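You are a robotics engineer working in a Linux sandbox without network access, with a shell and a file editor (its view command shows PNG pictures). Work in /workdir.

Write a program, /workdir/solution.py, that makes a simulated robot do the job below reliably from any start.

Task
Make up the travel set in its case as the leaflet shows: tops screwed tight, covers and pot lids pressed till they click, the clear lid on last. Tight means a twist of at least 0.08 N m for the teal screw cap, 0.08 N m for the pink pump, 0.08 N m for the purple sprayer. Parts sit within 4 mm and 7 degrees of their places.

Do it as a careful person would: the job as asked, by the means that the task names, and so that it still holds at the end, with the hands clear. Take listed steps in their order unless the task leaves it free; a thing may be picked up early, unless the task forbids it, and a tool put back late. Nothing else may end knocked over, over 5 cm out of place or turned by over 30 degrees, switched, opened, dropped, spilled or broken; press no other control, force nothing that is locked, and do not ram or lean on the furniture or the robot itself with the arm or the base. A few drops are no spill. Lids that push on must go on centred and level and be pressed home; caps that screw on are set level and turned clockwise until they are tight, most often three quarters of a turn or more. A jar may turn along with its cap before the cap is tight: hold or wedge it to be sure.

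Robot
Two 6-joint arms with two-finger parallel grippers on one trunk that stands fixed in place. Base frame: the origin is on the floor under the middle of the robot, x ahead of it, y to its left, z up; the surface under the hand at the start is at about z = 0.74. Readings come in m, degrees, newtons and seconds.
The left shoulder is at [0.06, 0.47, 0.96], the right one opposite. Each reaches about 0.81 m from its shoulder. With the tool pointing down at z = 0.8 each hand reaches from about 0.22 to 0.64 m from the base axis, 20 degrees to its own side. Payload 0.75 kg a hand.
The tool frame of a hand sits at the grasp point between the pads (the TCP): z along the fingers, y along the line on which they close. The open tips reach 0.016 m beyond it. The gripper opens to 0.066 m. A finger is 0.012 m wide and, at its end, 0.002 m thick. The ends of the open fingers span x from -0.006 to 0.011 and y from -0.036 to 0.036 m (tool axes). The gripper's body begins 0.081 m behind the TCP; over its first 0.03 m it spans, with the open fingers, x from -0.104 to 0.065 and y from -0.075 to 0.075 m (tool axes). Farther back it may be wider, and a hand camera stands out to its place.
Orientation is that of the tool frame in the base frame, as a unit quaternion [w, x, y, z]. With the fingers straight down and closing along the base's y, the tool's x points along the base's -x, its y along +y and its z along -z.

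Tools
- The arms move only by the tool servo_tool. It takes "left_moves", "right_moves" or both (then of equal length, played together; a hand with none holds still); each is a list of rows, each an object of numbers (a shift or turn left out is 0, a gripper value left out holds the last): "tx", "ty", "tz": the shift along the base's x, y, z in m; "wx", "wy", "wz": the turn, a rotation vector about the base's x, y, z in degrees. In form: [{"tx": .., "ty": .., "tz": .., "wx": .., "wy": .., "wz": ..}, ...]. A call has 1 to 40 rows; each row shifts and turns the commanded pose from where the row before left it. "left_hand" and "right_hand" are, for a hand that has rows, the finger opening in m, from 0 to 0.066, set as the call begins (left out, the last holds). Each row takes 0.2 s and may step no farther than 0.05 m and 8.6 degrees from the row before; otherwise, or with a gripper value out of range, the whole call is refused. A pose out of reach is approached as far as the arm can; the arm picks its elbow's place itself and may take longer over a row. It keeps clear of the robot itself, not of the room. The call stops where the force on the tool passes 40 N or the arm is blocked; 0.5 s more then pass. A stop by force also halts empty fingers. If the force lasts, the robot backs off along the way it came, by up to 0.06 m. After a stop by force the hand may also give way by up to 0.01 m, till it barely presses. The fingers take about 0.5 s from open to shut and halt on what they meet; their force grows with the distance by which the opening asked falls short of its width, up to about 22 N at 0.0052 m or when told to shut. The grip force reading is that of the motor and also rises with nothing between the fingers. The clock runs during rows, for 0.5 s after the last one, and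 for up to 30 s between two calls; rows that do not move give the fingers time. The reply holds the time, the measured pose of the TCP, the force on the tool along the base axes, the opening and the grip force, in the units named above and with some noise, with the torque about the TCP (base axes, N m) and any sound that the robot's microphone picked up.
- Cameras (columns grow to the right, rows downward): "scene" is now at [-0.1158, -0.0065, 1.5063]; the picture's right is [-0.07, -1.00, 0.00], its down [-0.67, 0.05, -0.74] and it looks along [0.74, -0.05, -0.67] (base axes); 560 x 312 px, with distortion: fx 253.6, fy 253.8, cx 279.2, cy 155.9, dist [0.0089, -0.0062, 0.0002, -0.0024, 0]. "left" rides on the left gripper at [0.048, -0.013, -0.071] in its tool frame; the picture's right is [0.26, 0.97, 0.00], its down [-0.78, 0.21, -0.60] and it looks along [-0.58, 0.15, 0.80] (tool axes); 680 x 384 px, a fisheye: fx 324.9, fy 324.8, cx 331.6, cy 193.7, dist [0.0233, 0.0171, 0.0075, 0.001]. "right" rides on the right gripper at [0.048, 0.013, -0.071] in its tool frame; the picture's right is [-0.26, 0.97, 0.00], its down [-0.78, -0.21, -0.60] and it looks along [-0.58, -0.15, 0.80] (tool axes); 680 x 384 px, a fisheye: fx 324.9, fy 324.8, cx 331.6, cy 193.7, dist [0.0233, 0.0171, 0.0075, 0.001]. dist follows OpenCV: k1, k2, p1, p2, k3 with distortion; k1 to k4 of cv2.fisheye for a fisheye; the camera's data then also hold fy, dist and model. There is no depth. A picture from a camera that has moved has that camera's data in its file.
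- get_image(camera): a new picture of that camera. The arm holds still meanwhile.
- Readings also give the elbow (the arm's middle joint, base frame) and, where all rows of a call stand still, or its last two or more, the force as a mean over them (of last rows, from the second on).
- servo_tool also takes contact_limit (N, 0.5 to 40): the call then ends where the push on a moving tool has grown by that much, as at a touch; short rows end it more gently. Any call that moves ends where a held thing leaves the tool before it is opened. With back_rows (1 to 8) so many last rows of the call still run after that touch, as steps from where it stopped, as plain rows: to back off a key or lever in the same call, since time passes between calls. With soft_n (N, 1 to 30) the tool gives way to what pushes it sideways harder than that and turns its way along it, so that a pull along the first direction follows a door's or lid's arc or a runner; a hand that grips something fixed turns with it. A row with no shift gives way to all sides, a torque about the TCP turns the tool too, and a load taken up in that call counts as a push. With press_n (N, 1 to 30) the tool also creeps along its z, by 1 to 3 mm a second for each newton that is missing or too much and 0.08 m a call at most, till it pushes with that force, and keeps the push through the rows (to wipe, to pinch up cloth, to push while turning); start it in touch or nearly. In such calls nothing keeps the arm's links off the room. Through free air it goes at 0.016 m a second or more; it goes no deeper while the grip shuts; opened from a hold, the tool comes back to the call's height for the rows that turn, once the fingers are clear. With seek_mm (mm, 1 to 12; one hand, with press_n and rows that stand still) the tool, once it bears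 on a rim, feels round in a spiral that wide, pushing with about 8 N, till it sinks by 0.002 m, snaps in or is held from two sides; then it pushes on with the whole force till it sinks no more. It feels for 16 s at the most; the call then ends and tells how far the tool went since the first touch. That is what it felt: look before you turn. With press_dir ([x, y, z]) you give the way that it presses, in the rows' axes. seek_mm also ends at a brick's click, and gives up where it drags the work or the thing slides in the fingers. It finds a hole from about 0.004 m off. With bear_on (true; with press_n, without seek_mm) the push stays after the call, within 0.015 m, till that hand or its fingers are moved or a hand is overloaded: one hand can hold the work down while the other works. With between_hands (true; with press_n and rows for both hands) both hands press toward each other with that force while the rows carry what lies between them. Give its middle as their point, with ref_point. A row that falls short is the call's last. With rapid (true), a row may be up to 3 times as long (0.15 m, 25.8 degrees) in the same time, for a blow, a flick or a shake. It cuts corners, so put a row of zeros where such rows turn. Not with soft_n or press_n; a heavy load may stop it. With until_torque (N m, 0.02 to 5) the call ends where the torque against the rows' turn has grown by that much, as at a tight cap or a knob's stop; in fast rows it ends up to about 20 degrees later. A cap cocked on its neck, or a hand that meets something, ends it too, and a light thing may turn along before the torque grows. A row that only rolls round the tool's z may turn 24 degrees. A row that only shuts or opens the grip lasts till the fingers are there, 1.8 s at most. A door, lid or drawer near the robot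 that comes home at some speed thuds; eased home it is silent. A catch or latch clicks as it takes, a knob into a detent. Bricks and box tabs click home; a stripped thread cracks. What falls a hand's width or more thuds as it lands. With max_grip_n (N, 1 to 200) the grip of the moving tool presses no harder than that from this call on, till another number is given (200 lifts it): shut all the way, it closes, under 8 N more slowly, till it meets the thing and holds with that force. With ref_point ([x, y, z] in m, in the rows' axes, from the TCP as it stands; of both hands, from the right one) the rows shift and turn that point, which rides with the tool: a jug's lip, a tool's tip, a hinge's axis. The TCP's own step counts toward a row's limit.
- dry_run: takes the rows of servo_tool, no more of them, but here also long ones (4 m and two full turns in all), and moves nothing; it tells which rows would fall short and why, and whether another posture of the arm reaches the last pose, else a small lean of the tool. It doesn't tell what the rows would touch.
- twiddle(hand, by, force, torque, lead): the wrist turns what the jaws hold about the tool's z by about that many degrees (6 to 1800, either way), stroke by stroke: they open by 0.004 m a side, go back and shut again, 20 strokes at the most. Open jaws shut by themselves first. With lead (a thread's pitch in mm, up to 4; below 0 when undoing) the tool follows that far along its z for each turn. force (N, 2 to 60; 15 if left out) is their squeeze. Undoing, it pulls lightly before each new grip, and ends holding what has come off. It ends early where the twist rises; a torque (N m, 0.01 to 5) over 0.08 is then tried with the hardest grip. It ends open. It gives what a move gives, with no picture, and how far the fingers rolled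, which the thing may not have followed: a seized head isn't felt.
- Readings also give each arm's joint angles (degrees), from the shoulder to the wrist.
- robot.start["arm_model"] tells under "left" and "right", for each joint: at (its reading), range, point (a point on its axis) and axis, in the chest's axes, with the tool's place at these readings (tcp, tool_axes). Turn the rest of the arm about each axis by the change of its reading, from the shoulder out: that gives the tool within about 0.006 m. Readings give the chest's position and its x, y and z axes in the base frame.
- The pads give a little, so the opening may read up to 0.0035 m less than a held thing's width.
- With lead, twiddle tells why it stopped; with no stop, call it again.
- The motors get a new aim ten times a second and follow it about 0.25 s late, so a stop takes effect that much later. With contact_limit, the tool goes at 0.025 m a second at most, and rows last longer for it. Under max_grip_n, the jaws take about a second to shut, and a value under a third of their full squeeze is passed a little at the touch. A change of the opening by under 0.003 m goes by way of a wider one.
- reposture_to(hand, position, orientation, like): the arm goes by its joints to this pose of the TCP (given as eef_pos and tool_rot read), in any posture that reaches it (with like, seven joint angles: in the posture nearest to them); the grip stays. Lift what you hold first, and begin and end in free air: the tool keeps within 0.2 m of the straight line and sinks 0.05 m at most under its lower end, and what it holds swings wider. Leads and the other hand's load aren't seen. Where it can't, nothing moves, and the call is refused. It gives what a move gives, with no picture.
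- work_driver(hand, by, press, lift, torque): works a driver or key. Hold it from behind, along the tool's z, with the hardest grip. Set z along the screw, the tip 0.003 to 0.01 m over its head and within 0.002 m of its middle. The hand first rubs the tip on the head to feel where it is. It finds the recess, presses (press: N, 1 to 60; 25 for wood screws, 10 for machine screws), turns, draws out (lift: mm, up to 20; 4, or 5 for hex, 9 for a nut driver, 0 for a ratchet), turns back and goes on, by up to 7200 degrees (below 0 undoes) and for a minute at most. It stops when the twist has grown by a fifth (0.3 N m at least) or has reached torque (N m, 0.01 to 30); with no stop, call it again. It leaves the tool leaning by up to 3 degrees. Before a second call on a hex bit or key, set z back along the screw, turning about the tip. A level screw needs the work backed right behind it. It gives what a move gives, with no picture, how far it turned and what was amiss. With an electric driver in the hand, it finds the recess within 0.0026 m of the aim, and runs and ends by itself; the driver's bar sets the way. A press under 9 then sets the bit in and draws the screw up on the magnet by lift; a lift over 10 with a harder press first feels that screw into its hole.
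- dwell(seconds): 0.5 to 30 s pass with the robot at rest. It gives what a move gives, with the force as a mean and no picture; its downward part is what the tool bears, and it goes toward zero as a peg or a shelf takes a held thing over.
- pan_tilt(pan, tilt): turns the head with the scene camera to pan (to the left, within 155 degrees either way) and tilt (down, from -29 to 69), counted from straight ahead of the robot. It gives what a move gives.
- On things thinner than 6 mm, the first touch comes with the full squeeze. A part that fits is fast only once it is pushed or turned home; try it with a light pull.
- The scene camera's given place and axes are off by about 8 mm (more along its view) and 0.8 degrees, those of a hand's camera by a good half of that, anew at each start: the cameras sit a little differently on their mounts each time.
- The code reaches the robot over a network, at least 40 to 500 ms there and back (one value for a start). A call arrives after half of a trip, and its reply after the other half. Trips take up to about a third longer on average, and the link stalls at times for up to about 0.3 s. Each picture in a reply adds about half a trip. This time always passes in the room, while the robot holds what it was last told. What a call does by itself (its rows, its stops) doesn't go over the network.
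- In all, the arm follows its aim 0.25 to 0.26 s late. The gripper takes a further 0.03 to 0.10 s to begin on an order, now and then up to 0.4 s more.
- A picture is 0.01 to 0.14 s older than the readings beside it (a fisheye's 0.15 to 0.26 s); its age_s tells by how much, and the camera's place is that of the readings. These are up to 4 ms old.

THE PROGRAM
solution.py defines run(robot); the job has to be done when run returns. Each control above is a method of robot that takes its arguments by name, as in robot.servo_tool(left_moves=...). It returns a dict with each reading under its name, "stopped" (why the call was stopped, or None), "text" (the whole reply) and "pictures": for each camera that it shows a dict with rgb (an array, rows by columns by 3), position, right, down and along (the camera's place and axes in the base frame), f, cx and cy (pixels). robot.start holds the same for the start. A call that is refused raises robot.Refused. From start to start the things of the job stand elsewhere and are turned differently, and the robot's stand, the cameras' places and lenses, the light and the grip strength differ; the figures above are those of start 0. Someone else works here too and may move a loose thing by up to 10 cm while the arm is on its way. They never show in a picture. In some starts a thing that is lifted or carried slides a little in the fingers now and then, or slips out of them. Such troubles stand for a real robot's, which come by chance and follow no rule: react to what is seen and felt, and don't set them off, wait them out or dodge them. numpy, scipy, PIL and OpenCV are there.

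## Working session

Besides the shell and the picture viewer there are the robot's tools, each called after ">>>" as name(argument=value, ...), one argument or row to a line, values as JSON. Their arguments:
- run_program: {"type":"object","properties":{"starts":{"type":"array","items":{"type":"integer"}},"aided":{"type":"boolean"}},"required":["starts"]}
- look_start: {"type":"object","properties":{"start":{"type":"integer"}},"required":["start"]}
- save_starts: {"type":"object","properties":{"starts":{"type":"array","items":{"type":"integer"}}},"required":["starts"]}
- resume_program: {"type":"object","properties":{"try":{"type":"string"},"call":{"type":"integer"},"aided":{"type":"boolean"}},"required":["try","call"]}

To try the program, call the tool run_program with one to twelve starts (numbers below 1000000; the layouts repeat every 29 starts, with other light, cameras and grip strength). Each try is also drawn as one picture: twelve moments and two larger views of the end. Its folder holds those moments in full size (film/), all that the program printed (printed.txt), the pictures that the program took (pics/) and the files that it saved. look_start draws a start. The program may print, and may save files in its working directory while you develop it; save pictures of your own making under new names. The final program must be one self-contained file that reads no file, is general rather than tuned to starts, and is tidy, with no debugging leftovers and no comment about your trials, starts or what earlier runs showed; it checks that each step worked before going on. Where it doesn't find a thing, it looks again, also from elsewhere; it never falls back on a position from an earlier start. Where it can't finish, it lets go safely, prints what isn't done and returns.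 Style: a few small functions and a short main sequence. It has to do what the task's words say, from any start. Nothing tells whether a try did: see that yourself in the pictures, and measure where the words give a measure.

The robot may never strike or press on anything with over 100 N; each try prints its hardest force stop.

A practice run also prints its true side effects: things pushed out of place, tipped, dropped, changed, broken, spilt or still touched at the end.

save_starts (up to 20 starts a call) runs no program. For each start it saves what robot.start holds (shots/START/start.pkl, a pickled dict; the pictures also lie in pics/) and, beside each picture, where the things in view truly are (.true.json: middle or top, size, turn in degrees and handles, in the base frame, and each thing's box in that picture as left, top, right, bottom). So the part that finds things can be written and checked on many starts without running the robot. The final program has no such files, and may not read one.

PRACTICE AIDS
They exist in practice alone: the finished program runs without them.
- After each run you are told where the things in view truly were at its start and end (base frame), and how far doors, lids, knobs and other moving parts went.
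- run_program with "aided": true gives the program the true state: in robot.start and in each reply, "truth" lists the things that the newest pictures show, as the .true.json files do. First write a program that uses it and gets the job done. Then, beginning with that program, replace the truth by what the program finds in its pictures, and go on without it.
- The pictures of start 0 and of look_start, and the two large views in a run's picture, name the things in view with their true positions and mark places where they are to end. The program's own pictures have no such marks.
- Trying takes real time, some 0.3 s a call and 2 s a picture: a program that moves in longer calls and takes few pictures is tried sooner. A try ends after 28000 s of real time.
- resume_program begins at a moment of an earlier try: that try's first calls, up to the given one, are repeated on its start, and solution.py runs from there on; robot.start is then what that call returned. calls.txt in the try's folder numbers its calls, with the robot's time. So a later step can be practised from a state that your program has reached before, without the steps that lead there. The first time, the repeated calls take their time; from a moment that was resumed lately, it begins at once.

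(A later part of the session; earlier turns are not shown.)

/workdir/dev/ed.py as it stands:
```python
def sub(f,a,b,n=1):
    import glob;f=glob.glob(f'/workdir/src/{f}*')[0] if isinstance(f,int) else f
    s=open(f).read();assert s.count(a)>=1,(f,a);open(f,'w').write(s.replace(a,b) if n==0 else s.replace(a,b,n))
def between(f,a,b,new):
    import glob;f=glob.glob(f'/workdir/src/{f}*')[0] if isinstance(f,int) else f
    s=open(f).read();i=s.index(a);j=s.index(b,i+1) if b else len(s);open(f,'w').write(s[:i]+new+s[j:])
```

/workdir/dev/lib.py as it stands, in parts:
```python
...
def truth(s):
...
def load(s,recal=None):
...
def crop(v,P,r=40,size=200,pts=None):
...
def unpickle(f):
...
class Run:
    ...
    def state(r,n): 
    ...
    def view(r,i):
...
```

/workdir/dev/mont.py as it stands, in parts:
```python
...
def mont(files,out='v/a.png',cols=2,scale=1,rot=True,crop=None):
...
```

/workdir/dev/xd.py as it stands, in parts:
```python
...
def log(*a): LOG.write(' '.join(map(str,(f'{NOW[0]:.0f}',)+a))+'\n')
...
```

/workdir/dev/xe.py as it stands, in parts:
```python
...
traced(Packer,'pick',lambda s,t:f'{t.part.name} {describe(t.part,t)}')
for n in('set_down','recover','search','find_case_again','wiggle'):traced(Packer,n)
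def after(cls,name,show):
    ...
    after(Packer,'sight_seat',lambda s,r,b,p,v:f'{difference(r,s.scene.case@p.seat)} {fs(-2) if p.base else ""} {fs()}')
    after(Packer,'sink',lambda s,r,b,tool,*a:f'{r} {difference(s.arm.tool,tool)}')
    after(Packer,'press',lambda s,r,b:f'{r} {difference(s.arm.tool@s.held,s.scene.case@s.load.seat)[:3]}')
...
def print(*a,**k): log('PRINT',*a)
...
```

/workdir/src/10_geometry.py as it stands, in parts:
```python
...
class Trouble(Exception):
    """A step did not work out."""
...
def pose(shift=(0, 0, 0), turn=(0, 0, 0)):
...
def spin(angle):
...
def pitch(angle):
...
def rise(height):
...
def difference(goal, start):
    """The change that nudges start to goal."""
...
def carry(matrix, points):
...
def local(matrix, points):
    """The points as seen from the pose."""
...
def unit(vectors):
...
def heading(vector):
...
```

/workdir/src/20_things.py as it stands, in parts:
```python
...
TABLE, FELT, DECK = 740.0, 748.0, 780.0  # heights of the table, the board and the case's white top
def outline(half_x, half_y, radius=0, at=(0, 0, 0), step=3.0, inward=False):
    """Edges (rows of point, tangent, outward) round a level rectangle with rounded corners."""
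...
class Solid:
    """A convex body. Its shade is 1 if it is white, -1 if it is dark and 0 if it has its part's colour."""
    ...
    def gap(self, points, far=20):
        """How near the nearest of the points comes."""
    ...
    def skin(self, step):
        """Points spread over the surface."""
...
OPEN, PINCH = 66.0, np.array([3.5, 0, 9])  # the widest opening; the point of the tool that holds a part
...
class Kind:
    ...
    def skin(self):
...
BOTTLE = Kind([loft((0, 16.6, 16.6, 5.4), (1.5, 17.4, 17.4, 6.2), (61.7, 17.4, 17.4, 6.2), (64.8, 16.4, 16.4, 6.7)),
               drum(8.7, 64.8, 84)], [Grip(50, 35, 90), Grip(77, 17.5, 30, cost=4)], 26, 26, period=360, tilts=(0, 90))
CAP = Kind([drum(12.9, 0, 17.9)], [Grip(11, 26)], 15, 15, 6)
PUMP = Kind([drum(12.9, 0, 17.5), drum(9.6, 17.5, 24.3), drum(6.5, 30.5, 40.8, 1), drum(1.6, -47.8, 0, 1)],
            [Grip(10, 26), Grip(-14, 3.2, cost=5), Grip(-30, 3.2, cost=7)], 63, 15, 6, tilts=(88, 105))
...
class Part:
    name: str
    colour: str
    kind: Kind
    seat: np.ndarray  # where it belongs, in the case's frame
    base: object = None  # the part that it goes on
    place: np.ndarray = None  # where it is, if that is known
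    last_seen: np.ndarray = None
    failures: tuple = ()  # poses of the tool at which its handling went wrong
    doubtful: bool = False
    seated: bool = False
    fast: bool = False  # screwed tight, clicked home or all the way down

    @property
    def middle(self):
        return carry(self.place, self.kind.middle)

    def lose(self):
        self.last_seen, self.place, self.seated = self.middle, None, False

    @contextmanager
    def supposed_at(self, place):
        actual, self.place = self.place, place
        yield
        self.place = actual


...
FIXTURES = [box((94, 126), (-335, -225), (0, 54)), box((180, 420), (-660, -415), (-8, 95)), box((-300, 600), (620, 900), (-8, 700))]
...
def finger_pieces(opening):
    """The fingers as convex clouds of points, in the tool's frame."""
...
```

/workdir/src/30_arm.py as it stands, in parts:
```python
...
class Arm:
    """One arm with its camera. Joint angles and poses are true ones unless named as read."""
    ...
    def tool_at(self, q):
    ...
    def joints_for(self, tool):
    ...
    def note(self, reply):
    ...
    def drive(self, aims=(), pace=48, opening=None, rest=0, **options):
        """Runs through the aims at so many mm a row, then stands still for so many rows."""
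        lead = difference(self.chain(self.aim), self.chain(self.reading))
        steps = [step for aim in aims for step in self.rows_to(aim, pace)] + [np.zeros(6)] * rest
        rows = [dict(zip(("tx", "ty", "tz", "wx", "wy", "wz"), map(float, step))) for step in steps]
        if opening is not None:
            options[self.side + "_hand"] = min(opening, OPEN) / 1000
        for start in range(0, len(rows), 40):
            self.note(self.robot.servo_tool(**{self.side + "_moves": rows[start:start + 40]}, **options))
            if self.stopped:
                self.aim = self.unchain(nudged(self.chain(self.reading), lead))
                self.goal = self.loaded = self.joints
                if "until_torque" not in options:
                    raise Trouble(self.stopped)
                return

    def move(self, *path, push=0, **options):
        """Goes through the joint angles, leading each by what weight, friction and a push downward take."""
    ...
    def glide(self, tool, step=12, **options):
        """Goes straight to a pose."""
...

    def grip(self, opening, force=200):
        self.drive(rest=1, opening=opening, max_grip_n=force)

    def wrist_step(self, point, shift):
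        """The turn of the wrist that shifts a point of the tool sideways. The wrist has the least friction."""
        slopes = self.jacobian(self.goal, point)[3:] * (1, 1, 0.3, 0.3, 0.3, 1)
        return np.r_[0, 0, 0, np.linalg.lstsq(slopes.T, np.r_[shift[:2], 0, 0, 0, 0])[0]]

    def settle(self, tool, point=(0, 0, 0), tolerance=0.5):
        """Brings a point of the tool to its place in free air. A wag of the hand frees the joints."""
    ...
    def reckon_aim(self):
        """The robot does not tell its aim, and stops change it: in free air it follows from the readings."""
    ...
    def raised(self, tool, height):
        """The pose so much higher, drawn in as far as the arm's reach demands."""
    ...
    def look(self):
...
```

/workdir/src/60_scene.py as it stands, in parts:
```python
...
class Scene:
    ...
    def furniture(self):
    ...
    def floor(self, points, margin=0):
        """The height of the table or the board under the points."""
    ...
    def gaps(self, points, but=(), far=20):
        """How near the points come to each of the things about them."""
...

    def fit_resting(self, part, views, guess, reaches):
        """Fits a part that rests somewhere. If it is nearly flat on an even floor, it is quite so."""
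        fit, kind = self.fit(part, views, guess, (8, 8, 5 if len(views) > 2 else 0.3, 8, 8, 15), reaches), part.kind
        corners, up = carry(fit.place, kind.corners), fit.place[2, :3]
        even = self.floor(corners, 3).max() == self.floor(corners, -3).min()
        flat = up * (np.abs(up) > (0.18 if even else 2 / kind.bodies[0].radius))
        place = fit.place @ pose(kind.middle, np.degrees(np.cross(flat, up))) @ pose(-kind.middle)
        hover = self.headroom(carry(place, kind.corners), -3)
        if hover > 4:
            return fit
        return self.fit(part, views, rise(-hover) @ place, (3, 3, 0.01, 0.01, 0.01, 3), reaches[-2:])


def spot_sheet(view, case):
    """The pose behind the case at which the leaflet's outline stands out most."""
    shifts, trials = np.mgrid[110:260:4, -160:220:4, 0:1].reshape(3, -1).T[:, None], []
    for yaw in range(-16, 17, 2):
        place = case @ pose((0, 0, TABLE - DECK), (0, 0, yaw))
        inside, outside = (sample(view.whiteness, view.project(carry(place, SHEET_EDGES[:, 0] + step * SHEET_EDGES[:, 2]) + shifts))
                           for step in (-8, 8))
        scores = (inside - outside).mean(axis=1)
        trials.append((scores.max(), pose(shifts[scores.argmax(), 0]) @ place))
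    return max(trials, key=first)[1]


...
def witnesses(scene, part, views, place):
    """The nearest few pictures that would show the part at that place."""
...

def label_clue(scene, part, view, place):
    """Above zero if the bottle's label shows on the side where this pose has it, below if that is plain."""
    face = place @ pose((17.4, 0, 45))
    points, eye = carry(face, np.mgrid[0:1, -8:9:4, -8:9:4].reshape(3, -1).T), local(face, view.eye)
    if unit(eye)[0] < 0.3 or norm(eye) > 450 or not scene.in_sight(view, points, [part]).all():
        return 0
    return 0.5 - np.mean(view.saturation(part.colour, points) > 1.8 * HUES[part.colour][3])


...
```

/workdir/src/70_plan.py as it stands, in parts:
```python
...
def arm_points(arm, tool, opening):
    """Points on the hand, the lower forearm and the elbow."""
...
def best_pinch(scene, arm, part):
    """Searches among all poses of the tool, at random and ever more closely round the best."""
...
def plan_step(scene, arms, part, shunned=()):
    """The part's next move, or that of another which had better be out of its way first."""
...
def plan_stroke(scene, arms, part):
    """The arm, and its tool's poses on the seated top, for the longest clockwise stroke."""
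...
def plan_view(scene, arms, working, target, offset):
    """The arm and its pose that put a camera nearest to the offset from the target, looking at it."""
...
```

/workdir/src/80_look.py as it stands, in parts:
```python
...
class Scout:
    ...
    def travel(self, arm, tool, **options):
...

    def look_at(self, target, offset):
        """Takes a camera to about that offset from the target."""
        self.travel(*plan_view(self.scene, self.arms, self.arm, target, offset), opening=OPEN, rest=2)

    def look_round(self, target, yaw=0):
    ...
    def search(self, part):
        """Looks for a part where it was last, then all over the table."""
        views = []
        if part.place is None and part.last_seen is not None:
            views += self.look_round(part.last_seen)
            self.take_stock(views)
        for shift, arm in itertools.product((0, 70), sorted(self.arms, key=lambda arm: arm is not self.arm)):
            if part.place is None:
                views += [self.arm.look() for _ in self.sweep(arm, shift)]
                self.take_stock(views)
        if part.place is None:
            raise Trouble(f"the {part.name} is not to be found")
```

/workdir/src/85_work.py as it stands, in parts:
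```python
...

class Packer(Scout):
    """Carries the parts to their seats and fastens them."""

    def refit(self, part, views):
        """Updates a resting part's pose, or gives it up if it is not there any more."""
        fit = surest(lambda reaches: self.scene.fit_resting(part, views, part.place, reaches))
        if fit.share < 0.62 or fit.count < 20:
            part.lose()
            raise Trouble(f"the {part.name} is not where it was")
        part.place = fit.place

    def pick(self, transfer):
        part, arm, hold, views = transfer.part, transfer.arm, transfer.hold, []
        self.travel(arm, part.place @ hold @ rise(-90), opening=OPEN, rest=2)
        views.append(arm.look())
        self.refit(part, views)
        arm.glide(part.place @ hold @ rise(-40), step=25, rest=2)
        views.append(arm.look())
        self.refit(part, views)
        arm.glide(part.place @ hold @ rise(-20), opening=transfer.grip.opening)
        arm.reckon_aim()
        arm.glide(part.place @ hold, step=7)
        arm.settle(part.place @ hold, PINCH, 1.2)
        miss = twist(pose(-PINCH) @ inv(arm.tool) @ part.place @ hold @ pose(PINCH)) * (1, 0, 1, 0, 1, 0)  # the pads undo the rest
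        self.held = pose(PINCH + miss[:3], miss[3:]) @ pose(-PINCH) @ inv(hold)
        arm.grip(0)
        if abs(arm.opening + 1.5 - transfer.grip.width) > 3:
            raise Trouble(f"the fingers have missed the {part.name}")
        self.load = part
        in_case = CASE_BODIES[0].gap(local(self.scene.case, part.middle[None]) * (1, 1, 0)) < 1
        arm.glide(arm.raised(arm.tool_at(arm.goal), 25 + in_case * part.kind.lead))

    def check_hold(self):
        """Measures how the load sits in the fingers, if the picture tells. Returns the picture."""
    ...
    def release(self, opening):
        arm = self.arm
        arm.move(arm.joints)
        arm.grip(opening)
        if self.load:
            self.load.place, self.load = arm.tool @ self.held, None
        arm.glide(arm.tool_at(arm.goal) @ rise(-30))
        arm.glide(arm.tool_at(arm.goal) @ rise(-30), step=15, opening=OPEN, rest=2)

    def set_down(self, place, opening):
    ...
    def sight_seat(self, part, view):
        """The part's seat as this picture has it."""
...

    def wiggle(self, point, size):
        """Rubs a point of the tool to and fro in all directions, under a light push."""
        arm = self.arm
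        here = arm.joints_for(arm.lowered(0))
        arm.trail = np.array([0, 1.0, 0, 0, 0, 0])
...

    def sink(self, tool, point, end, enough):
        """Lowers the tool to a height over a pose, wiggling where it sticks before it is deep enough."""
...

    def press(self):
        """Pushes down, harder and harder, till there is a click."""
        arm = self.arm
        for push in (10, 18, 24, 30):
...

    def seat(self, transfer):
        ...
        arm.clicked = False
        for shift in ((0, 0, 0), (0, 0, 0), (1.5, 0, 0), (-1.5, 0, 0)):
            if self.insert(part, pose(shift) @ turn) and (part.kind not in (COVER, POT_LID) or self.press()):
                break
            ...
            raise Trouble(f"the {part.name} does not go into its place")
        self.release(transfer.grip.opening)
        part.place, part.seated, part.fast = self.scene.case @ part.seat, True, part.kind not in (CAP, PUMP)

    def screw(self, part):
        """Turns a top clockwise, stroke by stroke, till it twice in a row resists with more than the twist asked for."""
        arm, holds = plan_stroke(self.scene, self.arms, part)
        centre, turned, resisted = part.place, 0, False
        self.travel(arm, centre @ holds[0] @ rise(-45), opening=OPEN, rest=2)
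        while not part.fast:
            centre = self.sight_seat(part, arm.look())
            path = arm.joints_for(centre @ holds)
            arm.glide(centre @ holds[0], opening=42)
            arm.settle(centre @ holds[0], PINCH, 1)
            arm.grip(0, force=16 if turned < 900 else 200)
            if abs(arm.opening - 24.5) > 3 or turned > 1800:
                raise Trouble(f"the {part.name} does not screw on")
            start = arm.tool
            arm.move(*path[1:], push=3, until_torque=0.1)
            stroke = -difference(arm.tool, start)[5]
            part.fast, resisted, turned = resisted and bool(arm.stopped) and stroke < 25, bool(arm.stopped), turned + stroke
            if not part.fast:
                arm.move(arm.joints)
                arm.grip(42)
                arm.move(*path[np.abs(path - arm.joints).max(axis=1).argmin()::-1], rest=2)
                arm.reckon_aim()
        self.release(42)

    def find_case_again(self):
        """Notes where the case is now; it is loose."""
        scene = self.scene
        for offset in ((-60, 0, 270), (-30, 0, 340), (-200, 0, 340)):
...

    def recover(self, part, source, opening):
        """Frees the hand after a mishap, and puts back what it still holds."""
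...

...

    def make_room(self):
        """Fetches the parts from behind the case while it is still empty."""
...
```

```bash
cd /workdir; python - <<'E'
exec(open('dev/ed.py').read())
# arm
sub(30,'''            self.note(self.robot.servo_tool(**{self.side + "_moves": rows[start:start + 40]}, **options))
''','''            try:
                self.note(self.robot.servo_tool(**{self.side + "_moves": rows[start:start + 40]}, **options))
            except self.robot.Refused as refusal:
                self.stopped = f"a move was refused: {refusal}"
''')
between(30,"    def grip(self","    def wrist_step",'''    def open(self, opening):
        for rest in (1, 4):
            if self.opening < min(opening, OPEN) - 2:
                self.drive(rest=rest, opening=opening)

    def shut_on(self, width, force=200):
        """Tells whether the fingers have met something of about that width."""
        for rest in (1, 4):
            self.drive(rest=rest, opening=0, max_grip_n=force)
            if abs(self.opening + 1.5 - width) < min(4, 0.45 * width):
                return True
        return False

''')
# scene
between(60,"    def fit_resting(","def spot_sheet",'''    def rests_near(self, kind, place):
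        """The poses much like this one in which a part lies flat on the table, the board or the case."""
        up, corners = place[2, :3], carry(place, kind.corners)
        side = 90 * np.round(heading(up) / 90) if kind is BOTTLE else heading(up)
        levels = {self.floor(corners, 3).max(), self.floor(corners, -3).min(), DECK}
        for angle, level in itertools.product(kind.tilts, levels):
            turn = Rotation.align_vectors([up], [(spin(side) @ pitch(angle))[:3, 2]])[0].as_rotvec()
            flat = place @ pose(kind.middle, np.degrees(turn)) @ pose(-kind.middle)
            hover = carry(flat, kind.corners)[:, 2].min() - level
            if norm(turn) < 0.5 and abs(hover) < 11:
                yield rise(-hover) @ flat

    def fit_resting(self, part, views, guess, reaches):
        """Fits a part that rests somewhere: flat, unless the pictures clearly speak against that."""
        free = self.fit(part, views, guess, (8, 8, 5 if len(views) > 2 else 0.3, 8, 8, 15), reaches)
        flat = [self.fit(part, views, place, (5, 5, 0.01, 0.01, 0.01, 4), (5,) + reaches[-2:])
                for place in self.rests_near(part.kind, free.place) if free.share > 0.4]
        return max([free] + flat, key=lambda fit: fit.share - 0.07 * (fit is free))


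''')
sub(60,'''def label_clue(''','''def find_on_seat(scene, part, views):
    """Notes the part's pose if it has come to rest on its seat."""
    seat = scene.case @ part.seat @ rise(part.kind.slack)
    fit = scene.fit(part, witnesses(scene, part, views, seat), seat, (2, 2, 4, 6, 6, 2), (9, 5, 3, 3))
    if fit.share > 0.8 and fit.count > 80 and norm(fit.place[:3, 3] - seat[:3, 3]) < 5:
        part.place = fit.place


def label_clue(''')
sub(20,"    doubtful: bool = False\n","    turned: float = 0  # how far it has been screwed\n    doubtful: bool = False\n")
# scout
sub(80,'''    def look_at(self, target, offset):
        """Takes a camera to about that offset from the target."""
        self.travel(*plan_view(self.scene, self.arms, self.arm, target, offset), opening=OPEN, rest=2)''','''    def look_at(self, target, offset, arms=None):
        """Takes a camera to about that offset from the target."""
        self.travel(*plan_view(self.scene, arms or self.arms, self.arm, target, offset), opening=OPEN, rest=2)''')
sub(80,'''            views += self.look_round(part.last_seen)
''','''            views += self.look_round(part.last_seen)
            if norm(part.last_seen[:2] - (self.scene.case @ part.seat)[:2, 3]) < 25:
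                find_on_seat(self.scene, part, views)
''')
# packer
sub(85,'''        if fit.share < 0.62 or fit.count < 20:
''','''        newest = self.scene.fit(part, views[-1:], fit.place, [1] * 6, (4, 3))
        if min(fit.share, newest.share) < 0.6 or fit.count < 20:
''')
sub(85,'''        self.travel(arm, part.place @ hold @ rise(-90), opening=OPEN, rest=2)
''','''        if abs(part.place[2, 2]) < 0.999:
            side = unit((part.place @ hold)[:3, 1] * (1, 1, 0))
            self.look_at(part.middle, np.copysign(150, side @ (arm.shoulder - part.middle)) * side + (0, 0, 160), [arm])
            views.append(arm.look())
        self.travel(arm, part.place @ hold @ rise(-90), opening=OPEN, rest=2)
''')
sub(85,'''        arm.glide(part.place @ hold @ rise(-40), step=25, rest=2)
''','''        near = part.place @ hold @ rise(-45)
        roomy = self.scene.gaps(arm_points(arm, near, OPEN), [part]).min() > 6
        arm.glide(near, step=25, opening=OPEN if roomy else transfer.grip.opening, rest=2)
''')
sub(85,'''        arm.grip(0)
        if abs(arm.opening + 1.5 - transfer.grip.width) > 3:
''','''        if not arm.shut_on(transfer.grip.width):
''')
sub(85,"        arm.grip(opening)\n","        arm.open(opening)\n")
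between(85,"    def wiggle(","    def press(",'''    def sink(self, tool, point, narrows, end):
        """Lowers the load till it bears, or the tool is at the end's height over the pose. Returns that height.

        A point of the tool is steered to its place, and by little steps through the height of the narrows."""
        arm, lag, error = self.arm, 0, carry(tool, point) - carry(self.arm.tool, point)
        while -error[2] > end + 1 and lag < 6:
            height = -error[2]
            step = 1.4 if norm(error[:2]) < 0.8 else 0.5
            if not narrows - 3 < height < narrows + 5:
                step = min(7 - lag, height - (narrows + 4 if height > narrows else end))
            steering = arm.wrist_step(point, 0.5 * error) * (height > self.load.kind.entry - 3)
            arm.move(arm.joints_for(rise(-step) @ arm.tool_at(arm.goal)) + steering, pace=4)
            error = carry(tool, point) - carry(arm.tool, point)
            lag = max(0, lag + step - 1.5 * (height + error[2]))
        return -error[2]

    def insert(self, part, turn):
        """Lowers the load into or onto its seat, turned so on it. Tells whether it went."""
        arm, kind = self.arm, part.kind
        seat, above = self.scene.case @ part.seat, max(kind.lead + 5, kind.entry + 10)
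        self.travel(arm, rise(above + 4) @ seat @ turn @ inv(self.held) @ rise(-25), rest=2)
        tool = self.sight_seat(part, self.check_hold()) @ turn @ inv(self.held)
        arm.glide(rise(above) @ tool, rest=2)
        arm.reckon_aim()
        if kind.lead > kind.entry:
            tip = carry(self.held, (0, 0, kind.corners[:, 2].min()))
            arm.settle(rise(above) @ tool, tip, 1.5)
            if self.sink(tool, tip, kind.lead, kind.entry + 9) > kind.entry + 13:
                return False
            arm.drive(rest=1)
        tool = self.sight_seat(part, self.check_hold()) @ turn @ inv(self.held)
        arm.glide(rise(kind.entry + 5) @ tool)
        arm.settle(rise(kind.entry + 5) @ tool, self.held[:3, 3], 1)
        return self.sink(tool, self.held[:3, 3], kind.entry, kind.slack) < (kind.entry + kind.slack) / 2

''')
sub(85,"        for shift in ((0, 0, 0), (0, 0, 0), (1.5, 0, 0), (-1.5, 0, 0)):","        for shift in ((0, 0, 0), (0, 0, 0), (1.5, 0, 0), (-1.5, 0, 0), (0, 1.5, 0), (0, -1.5, 0)):")
between(85,"    def screw(","    def find_case_again",'''    def screw(self, part):
        """Turns a top clockwise, stroke by stroke, till it again and again resists with more than the twist asked for."""
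        arm, holds = plan_stroke(self.scene, self.arms, part)
        self.travel(arm, part.place @ holds[0] @ rise(-45), opening=OPEN, rest=2)
        resisted = 0
        while not part.fast:
            centre = self.sight_seat(part, arm.look())
            path = arm.joints_for(centre @ holds)
            arm.glide(centre @ holds[0], opening=42)
            arm.settle(centre @ holds[0], PINCH, 1)
            overdue = part.turned > 1.25 * THREAD
            if part.turned > 4 * THREAD or not arm.shut_on(26, force=200 if overdue else 16):
                raise Trouble(f"the {part.name} does not screw on")
            start = arm.tool
            arm.move(*path[1:], push=8 if overdue else 3, until_torque=1.25 * TIGHT)
            stroke = -difference(arm.tool, start)[5]
            resisted = (resisted * (stroke < 25) + 1) * bool(arm.stopped)
            part.turned += stroke
            part.fast = resisted >= (2 if part.turned > 0.9 * THREAD else 5)
            if not part.fast:
                arm.move(arm.joints)
                arm.open(42)
                arm.move(*path[np.abs(path - arm.joints).max(axis=1).argmin()::-1], rest=2)
                arm.reckon_aim()
        self.release(42)

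''')
between(85,"    def recover(","    def make_room",'''    def recover(self, transfer=None, source=None):
        """Frees the hand after a mishap, and puts back what it still holds."""
        arm = self.arm
        with suppress(Trouble):
            if self.load and arm.shut_on(transfer.grip.width):
                self.set_down(source, transfer.grip.opening)
        if self.load:
            self.load.place, self.load = arm.tool @ self.held, None
        with suppress(Trouble):
            arm.open(arm.opening + 12)
        arm.glide(arm.raised(arm.tool, 50))

    def carry_out(self, transfer):
        part, source = transfer.part, transfer.part.place
        try:
            self.pick(transfer)
            if transfer.final:
                self.seat(transfer)
            else:
                self.set_down(transfer.goal, transfer.grip.opening)
        except Trouble:
            if part.place is not None:
                part.failures += (self.arm.tool,)
                self.recover(transfer, source)
                if not part.seated:
                    part.lose()
                self.find_case_again()
            raise

    def advance(self, part):
        """Does the next thing that the part needs."""
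        for lost in self.scene.missing:
            self.search(lost)
        if part.seated:
            try:
                self.screw(part)
            except Trouble:
                self.recover()
                raise
            finally:
                self.find_case_again()
        elif transfer := plan_step(self.scene, self.arms, part):
            self.carry_out(transfer)
        else:
            part.lose()
            raise Trouble(f"there is no way to take hold of the {part.name}")

''')
sub(85,'''        self.release(transfer.grip.opening)
        part.place, part.seated, part.fast = self.scene.case @ part.seat, True, part.kind not in (CAP, PUMP)
''','''        part.place, part.seated, part.fast = self.scene.case @ part.seat, True, part.kind not in (CAP, PUMP)
        self.load = None
        self.release(transfer.grip.opening)
''')
sub(85,"class Packer(Scout):","TIGHT, THREAD = 0.08, 720  # the twist at which a top is tight (N m), and about how far it turns till then\n\n\nclass Packer(Scout):")
f='dev/xe.py'
sub(f,",'wiggle')",")")
sub(f,"lambda s,r,b,tool,*a:f'{r} {difference(s.arm.tool,tool)}')","lambda s,r,b,tool,pt,n,end:f'{r<end+3} {np.r_[carry(s.arm.tool,pt)-carry(tool,pt),difference(s.arm.tool,tool)[3:]]}')")
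E
cat >> dev/xe.py <<'E'
_sink=Packer.sink
def sk(w,tool,pt,n,end):
    T=[];m=Arm.move
    def mm(a,*p,**k):m(a,*p,**k);T.append(carry(a.tool,pt)-carry(tool,pt))
    Arm.move=mm
    try:return _sink(w,tool,pt,n,end)
    finally:Arm.move=m;log('    path',' '.join(f'{e[0]:.1f},{e[1]:.1f},{e[2]-n:.1f}' for e in T if -5<e[2]-n<8))
Packer.sink=sk
E
dev/mk 1; python dev/k6.py | grep free; grep -n "\.grip(" src/*
```

```text
 free 104.99980399493182 0.9634146341463414 158
 free 104.99978300345641 0.9684813753581661 338
 free 105.00003562970238 0.9195979899497487 183
 free 105.0002415457306 0.8902439024390244 365
```

>>> run_program(
  starts=[7,8,9,18],
  aided=true,
)

```text
start 7: the program ran to its end; ended at 1559 s after 840 calls; force stops 0; side effects: none; picture: runs/035_start7/film.png
truly, at the start (base frame, m): teal travel bottle middle [0.426, 0.298, 0.79], turned 117.0 degrees; pink travel bottle middle [0.404, 0.437, 0.79], turned 14.0 degrees; purple travel bottle middle [0.351, 0.156, 0.79], turned -45.0 degrees; yellow travel pot middle [0.384, 0.231, 0.768], turned -95.0 degrees; green travel pot middle [0.343, -0.004, 0.768], turned 150.0 degrees; clear case lid middle [0.58, 0.492, 0.816], turned -150.0 degrees; teal screw cap middle [0.627, -0.092, 0.749], turned -127.0 degrees; pink pump middle [0.603, -0.183, 0.76], turned -19.0 degrees; purple sprayer middle [0.36, 0.084, 0.76], turned -22.0 degrees; pink pump cover middle [0.499, 0.024, 0.762], turned -37.0 degrees; purple sprayer cover middle [0.395, -0.076, 0.762], turned 144.0 degrees; yellow pot lid middle [0.449, -0.247, 0.748], turned 157.0 degrees; green pot lid middle [0.418, -0.174, 0.756], turned 46.0 degrees; travel case middle [0.495, 0.168, 0.764], turned -90.0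 degrees; brown felt board middle [0.455, 0.168, 0.771], turned -90.0 degrees; travel set leaflet middle [0.753, 0.158, 0.873], turned -90.0 degrees
truly, at the end (base frame, m): teal travel bottle middle [0.52, 0.222, 0.796], turned -91.0 degrees; pink travel bottle middle [0.519, 0.166, 0.796], turned -91.0 degrees; purple travel bottle middle [0.518, 0.11, 0.796], turned -91.0 degrees; yellow travel pot middle [0.463, 0.199, 0.786], turned -90.0 degrees; green travel pot middle [0.462, 0.135, 0.786], turned 139.0 degrees; clear case lid middle [0.491, 0.167, 0.832], turned 89.0 degrees; teal screw cap middle [0.633, -0.048, 0.749], turned 44.0 degrees; pink pump middle [0.519, 0.166, 0.82], turned 12.0 degrees; purple sprayer middle [0.518, 0.11, 0.82], turned 129.0 degrees; pink pump cover middle [0.519, 0.166, 0.855], turned -120.0 degrees; purple sprayer cover middle [0.518, 0.11, 0.855], turned -153.0 degrees; yellow pot lid middle [0.463, 0.199, 0.805], turned 43.0 degrees; green pot lid middle [0.462, 0.135, 0.805], turned 53.0 degrees

start 8: the program ran to its end; ended at 1520 s after 914 calls; force stops 0; side effects: none; picture: runs/035_start8/film.png
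truly, at the start (base frame, m): teal travel bottle middle [0.408, 0.312, 0.79], turned 11.0 degrees; pink travel bottle middle [0.363, 0.03, 0.79], turned 101.0 degrees; purple travel bottle middle [0.5, 0.454, 0.757], turned -102.0 degrees; yellow travel pot middle [0.594, 0.148, 0.768], turned -91.0 degrees; green travel pot middle [0.311, -0.101, 0.768], turned 1.0 degrees; clear case lid middle [0.525, 0.273, 0.816], turned -90.0 degrees; teal screw cap middle [0.507, -0.193, 0.757], turned 161.0 degrees; pink pump middle [0.635, -0.034, 0.753], turned -160.0 degrees; purple sprayer middle [0.388, -0.167, 0.76], turned 29.0 degrees; pink pump cover middle [0.275, -0.012, 0.753], turned -87.0 degrees; purple sprayer cover middle [0.332, -0.308, 0.762], turned -48.0 degrees; yellow pot lid middle [0.505, -0.264, 0.756], turned -131.0 degrees; green pot lid middle [0.614, -0.183, 0.755], turned -76.0 degrees; brown felt board middle [0.455, 0.018, 0.771], turned -90.0 degrees; travel case middle [0.495, 0.018, 0.764], turned -90.0 degrees
truly, at the end (base frame, m): teal travel bottle middle [0.53, 0.076, 0.796], turned -92.0 degrees; pink travel bottle middle [0.53, 0.02, 0.796], turned -91.0 degrees; purple travel bottle middle [0.529, -0.036, 0.796], turned -90.0 degrees; yellow travel pot middle [0.473, 0.052, 0.786], turned 47.0 degrees; green travel pot middle [0.473, -0.012, 0.786], turned -49.0 degrees; clear case lid middle [0.502, 0.021, 0.832], turned -91.0 degrees; teal screw cap middle [0.53, 0.076, 0.832], turned -101.0 degrees; pink pump middle [0.53, 0.02, 0.82], turned 55.0 degrees; purple sprayer middle [0.529, -0.036, 0.82], turned 89.0 degrees; purple sprayer cover middle [0.529, -0.036, 0.855], turned 35.0 degrees; yellow pot lid middle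 [0.473, 0.052, 0.805], turned -69.0 degrees; green pot lid middle [0.473, -0.012, 0.805], turned -89.0 degrees
truly, parts that move: pedal bin lid turns from 0 (shut) to 94 (open) degrees: -0 at the start, -0 to -0 on the way, -0 at the end

start 9: the program ran to its end; ended at 1199 s after 860 calls; force stops 0; side effects: none; picture: runs/035_start9/film.png
truly, at the start (base frame, m): teal travel bottle middle [0.347, 0.284, 0.79], turned 19.0 degrees; pink travel bottle middle [0.308, 0.474, 0.79], turned 58.0 degrees; purple travel bottle middle [0.308, 0.536, 0.782], turned 2.0 degrees; yellow travel pot middle [0.332, 0.165, 0.768], turned 95.0 degrees; green travel pot middle [0.316, 0.016, 0.768], turned 175.0 degrees; clear case lid middle [0.515, 0.456, 0.816], turned 63.0 degrees; teal screw cap middle [0.431, -0.122, 0.757], turned 17.0 degrees; purple sprayer middle [0.471, -0.184, 0.76], turned 165.0 degrees; pink pump cover middle [0.504, -0.286, 0.753], turned 5.0 degrees; purple sprayer cover middle [0.446, -0.001, 0.762], turned -177.0 degrees; yellow pot lid middle [0.588, -0.056, 0.756], turned -9.0 degrees; green pot lid middle [0.58, -0.252, 0.756], turned 154.0 degrees; brown felt board middle [0.455, 0.118, 0.771], turned -90.0 degrees; travel case middle [0.495, 0.118, 0.764], turned -90.0 degrees
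truly, at the end (base frame, m): teal travel bottle middle [0.522, 0.173, 0.796], turned -90.0 degrees; pink travel bottle middle [0.521, 0.116, 0.796], turned -90.0 degrees; purple travel bottle middle [0.521, 0.06, 0.796], turned -92.0 degrees; green travel pot middle [0.466, 0.084, 0.786], turned 120.0 degrees; clear case lid middle [0.495, 0.117, 0.832], turned 89.0 degrees; teal screw cap middle [0.522, 0.173, 0.832], turned -7.0 degrees; pink pump middle [0.521, 0.116, 0.82], turned 119.0 degrees; purple sprayer middle [0.521, 0.06, 0.82], turned 107.0 degrees; pink pump cover middle [0.521, 0.116, 0.855], turned 131.0 degrees; purple sprayer cover middle [0.521, 0.06, 0.855], turned -122.0 degrees; yellow pot lid middle [0.466, 0.149, 0.805], turned 29.0 degrees; green pot lid middle [0.466, 0.084, 0.805], turned 12.0 degrees
truly, parts that move: pedal bin lid turns from 0 (shut) to 94 (open) degrees: -0 at the start, -0 to -0 on the way, -0 at the end

start 18: the program ran to its end; ended at 1266 s after 904 calls; force stops 0; side effects: none; picture: runs/035_start18/film.png
truly, at the start (base frame, m): teal travel bottle middle [0.552, 0.237, 0.79], turned -145.0 degrees; pink travel bottle middle [0.351, 0.262, 0.79], turned 123.0 degrees; purple travel bottle middle [0.333, 0.486, 0.782], turned 98.0 degrees; yellow travel pot middle [0.602, 0.076, 0.768], turned -80.0 degrees; green travel pot middle [0.379, 0.026, 0.768], turned -101.0 degrees; clear case lid middle [0.496, 0.425, 0.816], turned 38.0 degrees; teal screw cap middle [0.628, -0.274, 0.752], turned -99.0 degrees; pink pump middle [0.482, -0.219, 0.76], turned -5.0 degrees; purple sprayer middle [0.305, -0.05, 0.765], turned 167.0 degrees; pink pump cover middle [0.343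, -0.343, 0.753], turned -175.0 degrees; purple sprayer cover middle [0.415, -0.239, 0.762], turned -81.0 degrees; yellow pot lid middle [0.551, -0.319, 0.754], turned 27.0 degrees; green pot lid middle [0.478, -0.328, 0.752], turned -31.0 degrees; travel case middle [0.495, 0.068, 0.764], turned -90.0 degrees; brown felt board middle [0.455, 0.068, 0.771], turned -90.0 degrees; travel set leaflet middle [0.753, 0.124, 0.873], turned -94.0 degrees
truly, at the end (base frame, m): teal travel bottle middle [0.53, 0.117, 0.796], turned -98.0 degrees; pink travel bottle middle [0.523, 0.062, 0.796], turned -99.0 degrees; purple travel bottle middle [0.515, 0.007, 0.796], turned -98.0 degrees; yellow travel pot middle [0.471, 0.102, 0.786], turned -64.0 degrees; green travel pot middle [0.463, 0.039, 0.786], turned -115.0 degrees; clear case lid middle [0.496, 0.066, 0.832], turned -99.0 degrees; teal screw cap middle [0.53, 0.117, 0.832], turned 125.0 degrees; purple sprayer middle [0.515, 0.007, 0.82], turned 85.0 degrees; pink pump cover middle [0.523, 0.062, 0.855], turned 23.0 degrees; purple sprayer cover middle [0.515, 0.007, 0.855], turned 5.0 degrees; yellow pot lid middle [0.471, 0.102, 0.805], turned -22.0 degrees; green pot lid middle [0.463, 0.039, 0.805], turned 47.0 degrees
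truly, parts that move: pedal bin lid turns from 0 (shut) to 94 (open) degrees: -0 at the start, -0 to -0 on the way, -0 at the end
```

```bash
cd /workdir; cat > dev/sm <<'E'
#!/bin/bash
cd /workdir; n=${1:-$(ls runs | tail -1 | cut -c1-3)}
for d in $(ls -d runs/${n}_start* | sort -V); do echo "--- $d"; CAP=${CAP:-1800} dev/lg 150 $(basename $d) 'PRINT|FAILED|SKIP|MISS|OFF|ENDED|end cpu|sink False|press False|heard: [^s]|stopped in.*(force|block)' | uniq; done
E
chmod +x dev/sm; dev/sm
```

```text
--- runs/035_start7
332 PRINT teal screw cap: the fingers have missed the teal screw cap
364 PRINT teal screw cap: the teal screw cap is not where it was
407 PRINT teal screw cap: the teal screw cap is not where it was
449 PRINT teal screw cap: the teal screw cap is not where it was
491 PRINT teal screw cap: the teal screw cap is not where it was
533 PRINT teal screw cap: the teal screw cap is not where it was
575 PRINT teal screw cap: the teal screw cap is not where it was
620 PRINT teal screw cap: the teal screw cap is not where it was
620 FAILED the teal screw cap could not be fitted
1351 PRINT yellow pot lid: the yellow pot lid is not where it was
1559 end cpu 76
--- runs/035_start8
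450 sink False [1 0.8 13.3 0 -1.1 0.5]
1520 end cpu 67
--- runs/035_start9
1199 end cpu 51
--- runs/035_start18
714 sink False [0.2 -0.6 15.6 0.5 0.4 0.1]
1151 PRINT green pot lid: the green pot lid is not where it was
1266 end cpu 56
```

```bash
cd /workdir; awk '$1>=310 && $1<=410' runs/035_start7/log.txt | sed -E 's/ +/ /g' | cut -c1-170; python dev/k2.py 035_start7 316 331; grep -B3 "sink False" runs/035_start{8,18}/log.txt -h | sed -E 's/ +/ /g' | cut -c1-260; grep path runs/035_start9/log.txt | head -12 | sed -E 's/ +/ /g' | cut -c1-200
```

```text
319 recover 
323 find_case_again 
332 PRINT teal screw cap: the fingers have missed the teal screw cap
332 == teal screw cap call 198
332 search 
332 look_round [ 630.5 -115.9 748.9]
354 take_stock cpu 28
354 pick teal screw cap R0 a39 l39>39 c41 @438,-36,t0
364 PRINT teal screw cap: the teal screw cap is not where it was
364 == teal screw cap call 209
364 search 
364 look_round [636.3 -72.1 748. ]
397 take_stock cpu 32
397 pick teal screw cap R0 a39 l39>39 c39 @438,-36,t0
407 PRINT teal screw cap: the teal screw cap is not where it was
407 == teal screw cap call 221
407 search 
407 look_round [636.3 -72.1 748.9]
317 shut_on at [ 622.7 -118.8 771.9] e [13.7 -2.5 22.9] dq [ -73 -172 -19 -32 -99 63] tr [ 1. -1. 1. -1. -1. 1.]
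319 shut_on at [ 622.6 -118.8 772. ] e [13.6 -2.5 22.9] dq [ -70 -175 -16 -44 -98 63] tr [ 1. -1. 1. -1. -1. 1.]
320 open at [ 622.5 -118.7 771.8] e [13.4 -2.4 22.8] dq [ -69 -169 -26 -44 -86 63] tr [ 1. -1. 1. -1. -1. 1.]
323 recover at [ 623.4 -119.1 819.9] e [ 1. -0.4 -1.9] dq [ 0 50 -68 -35 34 50] tr [-1. -1. -1. -1. 1. 1.]
328 travel at [ 301.2 -468.6 1041.2] e [1.2 1.4 1.2] dq [ 45 13 -33 -18 2 73] tr [-1. -1. 1. -1. 1. 1.]
434 sight_seat [ 0.2 0.2 -0.1 0.1 -0.1 -0. ] 0.00/0 1.00/63
437 check_hold #63 [-0.2 -0. 0.3 0. 0. -0. ] 1.00/47 w24.5 ERR [ 0.8 2. -1. ] t0/0
437 sight_seat [ 0.2 0.3 -0.1 -0. -0. -0.1] 1.00/9 0.79/45
450 sink False [ 1. 0.8 13.3 0. -1.1 0.5]
--
702 path 1.6,-0.9,2.7 1.0,-0.8,2.0 0.1,0.1,-0.6 -0.8,0.5,-2.3 -1.0,0.8,-3.0 0.5,-0.4,-1.2 0.8,-1.0,-1.1
703 check_hold #95 [-0.5 0.2 0.9 -0.1 -0.5 0.1] 0.67/64 w24.5 ERR [ 1.6 0. -0.6] t0/4
703 sight_seat [-0. -0.7 -0.6 -0.1 -0. 0.2] 0.91/30 0.66/49
714 sink False [ 0.2 -0.6 15.6 0.5 0.4 0.1]
179 path -0.8,1.5,2.7 -2.1,1.9,0.3 0.6,-1.5,-0.3 0.3,-1.1,-1.6 0.1,-0.9,-1.8 -0.6,0.8,-1.8 -1.1,0.4,-2.2 -1.0,0.3,-2.3 0.9,-0.9,-2.9 -0.9,0.1,-2.8 -0.8,0.1,-3.0 0.9,-0.3,-4.3
218 path -0.8,0.9,2.5 -0.8,0.9,1.1 -1.0,0.9,0.9 -2.2,2.0,-2.5 0.2,0.5,-3.1
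259 path -0.2,-1.4,3.7 0.5,0.8,2.3 -0.2,1.7,2.0 0.0,-0.9,2.5 -0.5,-0.6,-0.5 -0.4,0.7,-0.9 -1.3,1.3,-1.9 -1.1,1.2,-2.0 1.3,-0.1,-3.7
293 path 2.3,-0.4,5.8 -0.9,-0.6,1.3 -1.2,0.3,0.1 0.8,0.6,-0.2 0.2,0.9,-0.9 -0.7,-0.4,-1.0 -1.5,0.1,-2.5 -0.6,0.1,-3.4
479 path -0.4,-0.7,1.6 0.2,0.8,1.9 1.1,-0.8,-0.3 0.3,-0.3,-0.6 -0.3,0.1,-1.0 -0.2,0.1,-2.2 0.3,0.5,-3.1
490 path 1.1,0.5,4.9 -0.1,0.1,3.1 0.6,0.1,2.9 0.5,0.1,1.8 0.9,0.2,1.0 0.3,-0.2,0.0 0.7,1.1,1.0
645 path -0.1,0.3,1.8 -0.0,0.8,1.6 0.6,1.5,1.5 0.8,0.3,0.3 0.9,-0.2,-0.4 0.8,-0.4,-0.7 1.1,-0.6,-1.2 -0.5,-1.7,-4.5
665 path -0.1,1.0,5.0 0.3,-0.7,3.1 0.3,-0.6,2.9 0.4,-0.2,0.6 0.3,0.2,0.2 0.3,0.4,0.2 0.4,0.8,0.3 0.9,1.5,0.4 1.0,1.1,0.1 1.0,1.1,0.0 0.7,0.9,-0.2 0.5,0.7,-0.7 0.6,0.5,-1.6
881 path 0.2,0.1,4.7 -0.4,-0.3,-1.7 0.2,0.4,-0.6 0.8,0.4,-0.6 -0.1,0.6,-1.8 -0.3,0.3,-4.2
892 path 1.3,-0.6,4.5 0.1,0.7,3.8 -0.9,0.3,-0.1 -0.4,-0.1,0.0 0.5,0.2,0.1 0.9,0.3,0.2 -0.2,-0.0,-3.5 0.4,-0.5,-3.5
930 path -0.7,0.8,2.8 -0.5,0.7,2.6 -0.5,0.5,1.0 -0.8,0.9,-2.0 -0.8,1.0,-2.6 -0.3,0.4,-4.3 1.5,-1.3,-4.6
937 path -0.6,0.4,3.0 -1.2,0.8,-0.2 0.0,-0.0,-0.8 0.5,0.1,-2.4 0.2,-0.7,-3.1 -0.8,-1.4,-3.5 -0.3,-1.7,-4.5
```

```bash
cd /workdir; awk '$1>=290 && $1<=319' runs/035_start7/log.txt | sed -E 's/ +/ /g' | cut -c1-170;python dev/k2.py 035_start7 303 316;  cat > dev/k7.py <<'E'
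exec(open('dev/lib.py').read())
r=Run('035_start7');sc,arms=r.state(190);a=arms[1];p=part(sc,'teal screw cap')
for x in unpickle(r.dir+'/drives.pkl'):
    if 305<x['t']<318:
        T=a.tool_at(x['reading']+a.offsets);P=arm_points(a,T,36);print(round(x['t']),[round(s.gap(local(pl,P),60),1) for pl,s in sc.furniture()],x['reading'])
ims=[]
for i,x in enumerate(r.D):
    if 180<x['n']<222 and not 190<x['n']<206 and not 209<x['n']<217:
        v,sc,a=r.view(i+1);t=v.truth.get('teal screw cap');print(i+1,x['n'],t and t['centre'])
        ims.append(crop(v,np.array([620,-90,760]),80,300,carry(sc.board,np.r_[outline(16,55,0,(110,-280,54))[:,0]])))
mont(ims,'v/a.png',4,1,False)
E
python dev/k7.py
```

```text
304 refit #47 [ 0.2 0.4 -0. 0. 0. -0. ] 0.91/88 ERR [ 0.5 0.2 -0.1] t0/0
307 refit #48 [-0. -0.1 -0. 0. 0. -0. ] 0.93/90 ERR [ 0.5 0.1 -0.1] t0/0
319 recover 
304 travel at [ 591.1 -146.7 843.9] e [-0.8 -0.6 0.4] dq [ 4 -22 32 -21 -3 -13] tr [ 1. 1. -1. 1. -1. -1.]
307 pick at [ 605. -134.3 803. ] e [-1.9 -1.6 -0.1] dq [ 10 -62 121 -52 -52 66] tr [ 1. 1. -1. -0.5 0.7 1. ]
309 pick at [ 615.4 -127.8 781.5] e [ 0.2 -2.1 0.9] dq [ -5 -39 58 -47 -19 66] tr [ 1. 1. -1. -1. 1. 1.]
310 pick at [ 623.9 -121.4 766.5] e [ 2.2 -1.4 4. ] dq [ -5 -41 13 -68 -9 93] tr [ 1. 1. -1. -1. 1. 1.]
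312 settle at [ 625.4 -120.4 765.2] e [ 5.4 -1.6 5.8] dq [-26 -26 -34 -42 -37 85] tr [ 1. 1. 1. -1. -1. 1.]
313 settle at [ 625.3 -120.3 765.1] e [ 8.3 -1.9 7.9] dq [ -48 16 -155 -19 23 63] tr [ 1. -1. 1. -1. -1. 1.]
314 settle at [ 625.1 -120.8 765.6] e [11. -2.7 10.5] dq [ -66 5 -173 -17 9 71] tr [ 1. -1. 1. -1. -1. 1.]
315 settle at [ 624.4 -121.3 766.6] e [13.1 -3.9 14.1] dq [-85 -60 -91 -11 -71 63] tr [ 1. -1. 1. -1. -1. 1.]
316 settle at [ 624. -121.6 766.8] e [15. -5.3 17.7] dq [-105 -111 -47 -3 -107 63] tr [ 1. -1. 1. -1. -1. 1.]
307 [np.float64(6.6), np.float64(38.9), np.float64(60.0), np.float64(60.0), np.float64(60.0)] [  32.82   56.38   51.92    3.3    47.33 -153.2 ]
309 [np.float64(2.8), np.float64(44.9), np.float64(60.0), np.float64(53.1), np.float64(60.0)] [  32.81   61.94   45.09    3.2    48.51 -152.9 ]
310 [np.float64(1.9), np.float64(49.7), np.float64(60.0), np.float64(38.6), np.float64(60.0)] [  32.94   66.86   38.19    2.81   50.11 -152.3 ]
312 [np.float64(1.7), np.float64(50.2), np.float64(60.0), np.float64(36.7), np.float64(60.0)] [  32.91   67.03   38.31    3.     49.2  -152.2 ]
313 [np.float64(1.6), np.float64(50.1), np.float64(60.0), np.float64(36.8), np.float64(60.0)] [  32.89   66.82   38.81    3.2    48.7  -152.3 ]
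314 [np.float64(1.9), np.float64(49.4), np.float64(60.0), np.float64(37.2), np.float64(60.0)] [  32.88   66.14   40.24    3.2    47.52 -152.1 ]
315 [np.float64(1.0), np.float64(48.6), np.float64(60.0), np.float64(38.3), np.float64(60.0)] [  32.9    65.12   42.32    3.2    45.81 -152.  ]
316 [np.float64(0.3), np.float64(49.0), np.float64(60.0), np.float64(38.6), np.float64(60.0)] [  32.92   64.59   43.51    3.2    44.72 -151.8 ]
317 [np.float64(1.5), np.float64(50.8), np.float64(60.0), np.float64(42.3), np.float64(60.0)] [  33.23   63.98   43.79    2.91   44.8  -151.8 ]
47 182 [0.627, -0.092, 0.749]
48 184 [0.627, -0.092, 0.749]
53 207 [0.633, -0.048, 0.749]
54 209 [0.633, -0.048, 0.749]
58 219 [0.633, -0.048, 0.749]
59 221 [0.633, -0.048, 0.749]
```

View /workdir/v/a.png

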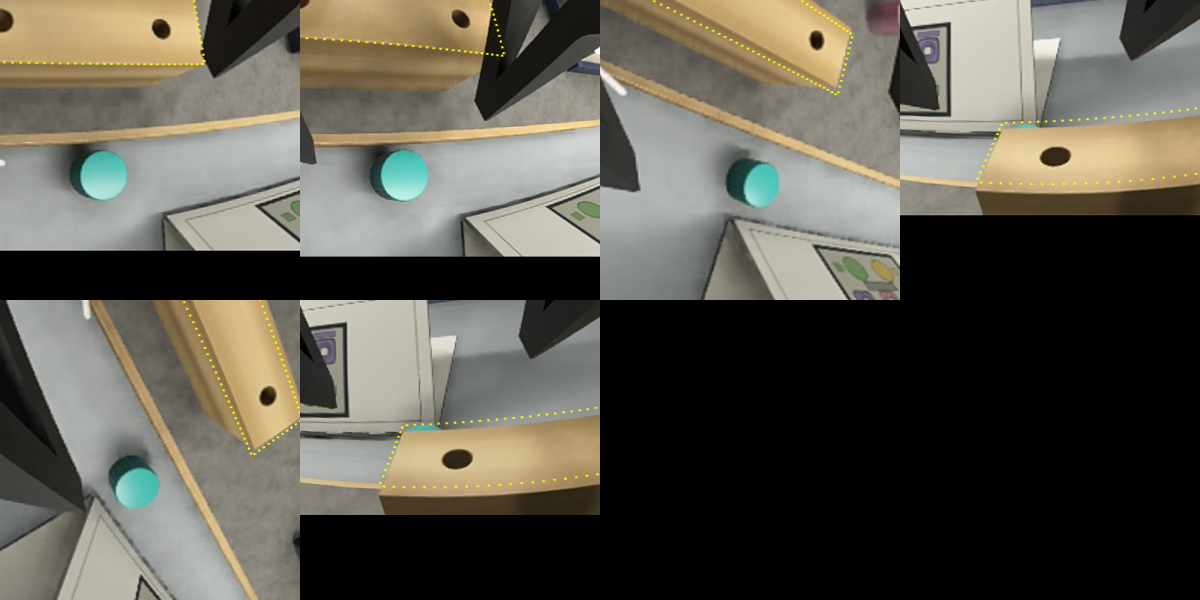

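```bash
cd /workdir; cat > dev/k8.py <<'E'
exec(open('dev/lib.py').read())
r=Run('035_start7');sc,arms=r.state(190);a=arms[1];p=part(sc,'teal screw cap')
c,H,g=best_pinch(sc,a,p);print(c,g,(p.place@H)[:3,3],a.joints_for(p.place@H),a.offsets)
F=[Solid(x).skin(1.5) for x in finger_pieces(g.opening)]
def eu(s,P):d=norm(P-np.clip(P,s.low,s.high),axis=1);return d.min(),d.argmin()
def show(T):
    o=[]
    for f in F:
        d,i=eu(FIXTURES[0],local(sc.board,carry(T,f)));o.append(f'{d:.1f}@{f[i].round()}')
    print('  rack',*o,'cap',[round(CAP.solids[0].gap(local(p.place,carry(T,f))),1) for f in F[:2]],local(p.place,carry(T,[(3.5,s*g.opening/2,16) for s in(1,-1)])).round(1).tolist())
show(p.place@H)
for x in unpickle(r.dir+'/drives.pkl'):
    if 308<x['t']<316.5:show(a.tool_at(x['reading']+a.offsets))
print(a.robot.start['arm_model']['right']['range'])
E
python dev/k8.py | sed 's/np.float64//g'
```

```text
10.331153956058994 Grip(height=0, width=27, step=15, back=0, cost=0, play=8) [ 621.57 -120.25  762.57] [  32.78   66.89   38.58    4.7    48.86 -157.25] [-0.19 -0.24  0.26  1.2  -1.2  -3.99]
  rack 0.1@[-24.  24. -60.] 0.0@[-23. -34. -44.] 30.5@[  6.  23. -52.] 25.9@[  6. -35. -48.] cap [(3.2), (3.7)] [[2.9, -15.9, 5.2], [-3.2, 17.5, 13.7]]
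  rack 2.6@[-22.  37. -44.] 4.5@[-16. -21. -26.] 31.6@[  6.  31. -48.] 34.2@[  7. -23. -45.] cap [(10.4), (12.8)] [[-3.3, -23.6, 24.2], [-9.1, 9.9, 32.5]]
  rack 2.1@[-24.  24. -57.] 0.9@[-22. -23. -44.] 32.8@[  6.  23. -52.] 29.9@[  6. -28. -48.] cap [(4.7), (3.0)] [[5.2, -17.2, 9.3], [-0.5, 16.3, 17.7]]
  rack 2.9@[-24.  24. -58.] 1.1@[-23. -29. -44.] 33.4@[  6.  23. -52.] 30.1@[  6. -32. -48.] cap [(3.7), (3.7)] [[6.7, -16.1, 7.9], [1.1, 17.3, 16.6]]
  rack 2.8@[-24.  24. -58.] 0.9@[-23. -29. -44.] 33.2@[  6.  23. -52.] 29.9@[  6. -31. -48.] cap [(3.5), (3.8)] [[6.7, -15.9, 7.8], [1.1, 17.5, 16.6]]
  rack 2.1@[-24.  24. -58.] 0.7@[-22. -27. -44.] 32.6@[  6.  23. -52.] 29.8@[  6. -26. -48.] cap [(3.9), (3.3)] [[6.5, -16.4, 8.3], [1.0, 17.0, 17.2]]
  rack 1.0@[-24.  24. -58.] 0.3@[-22. -23. -44.] 31.5@[  6.  23. -52.] 29.3@[  6. -23. -48.] cap [(4.3), (3.2)] [[5.9, -16.9, 9.4], [0.4, 16.5, 18.4]]
  rack 0.2@[-24.  24. -58.] 0.1@[-22. -23. -44.] 30.8@[  6.  23. -52.] 28.9@[  6. -23. -48.] cap [(4.5), (3.3)] [[5.6, -17.1, 9.5], [0.2, 16.2, 18.7]]
[[-175.0, 175.0], [-104.0, 70.0], [0.0, 0.0], [2.0, 178.0], [-175.0, 175.0], [-105.0, 126.0], [-175.0, 175.0]]
```

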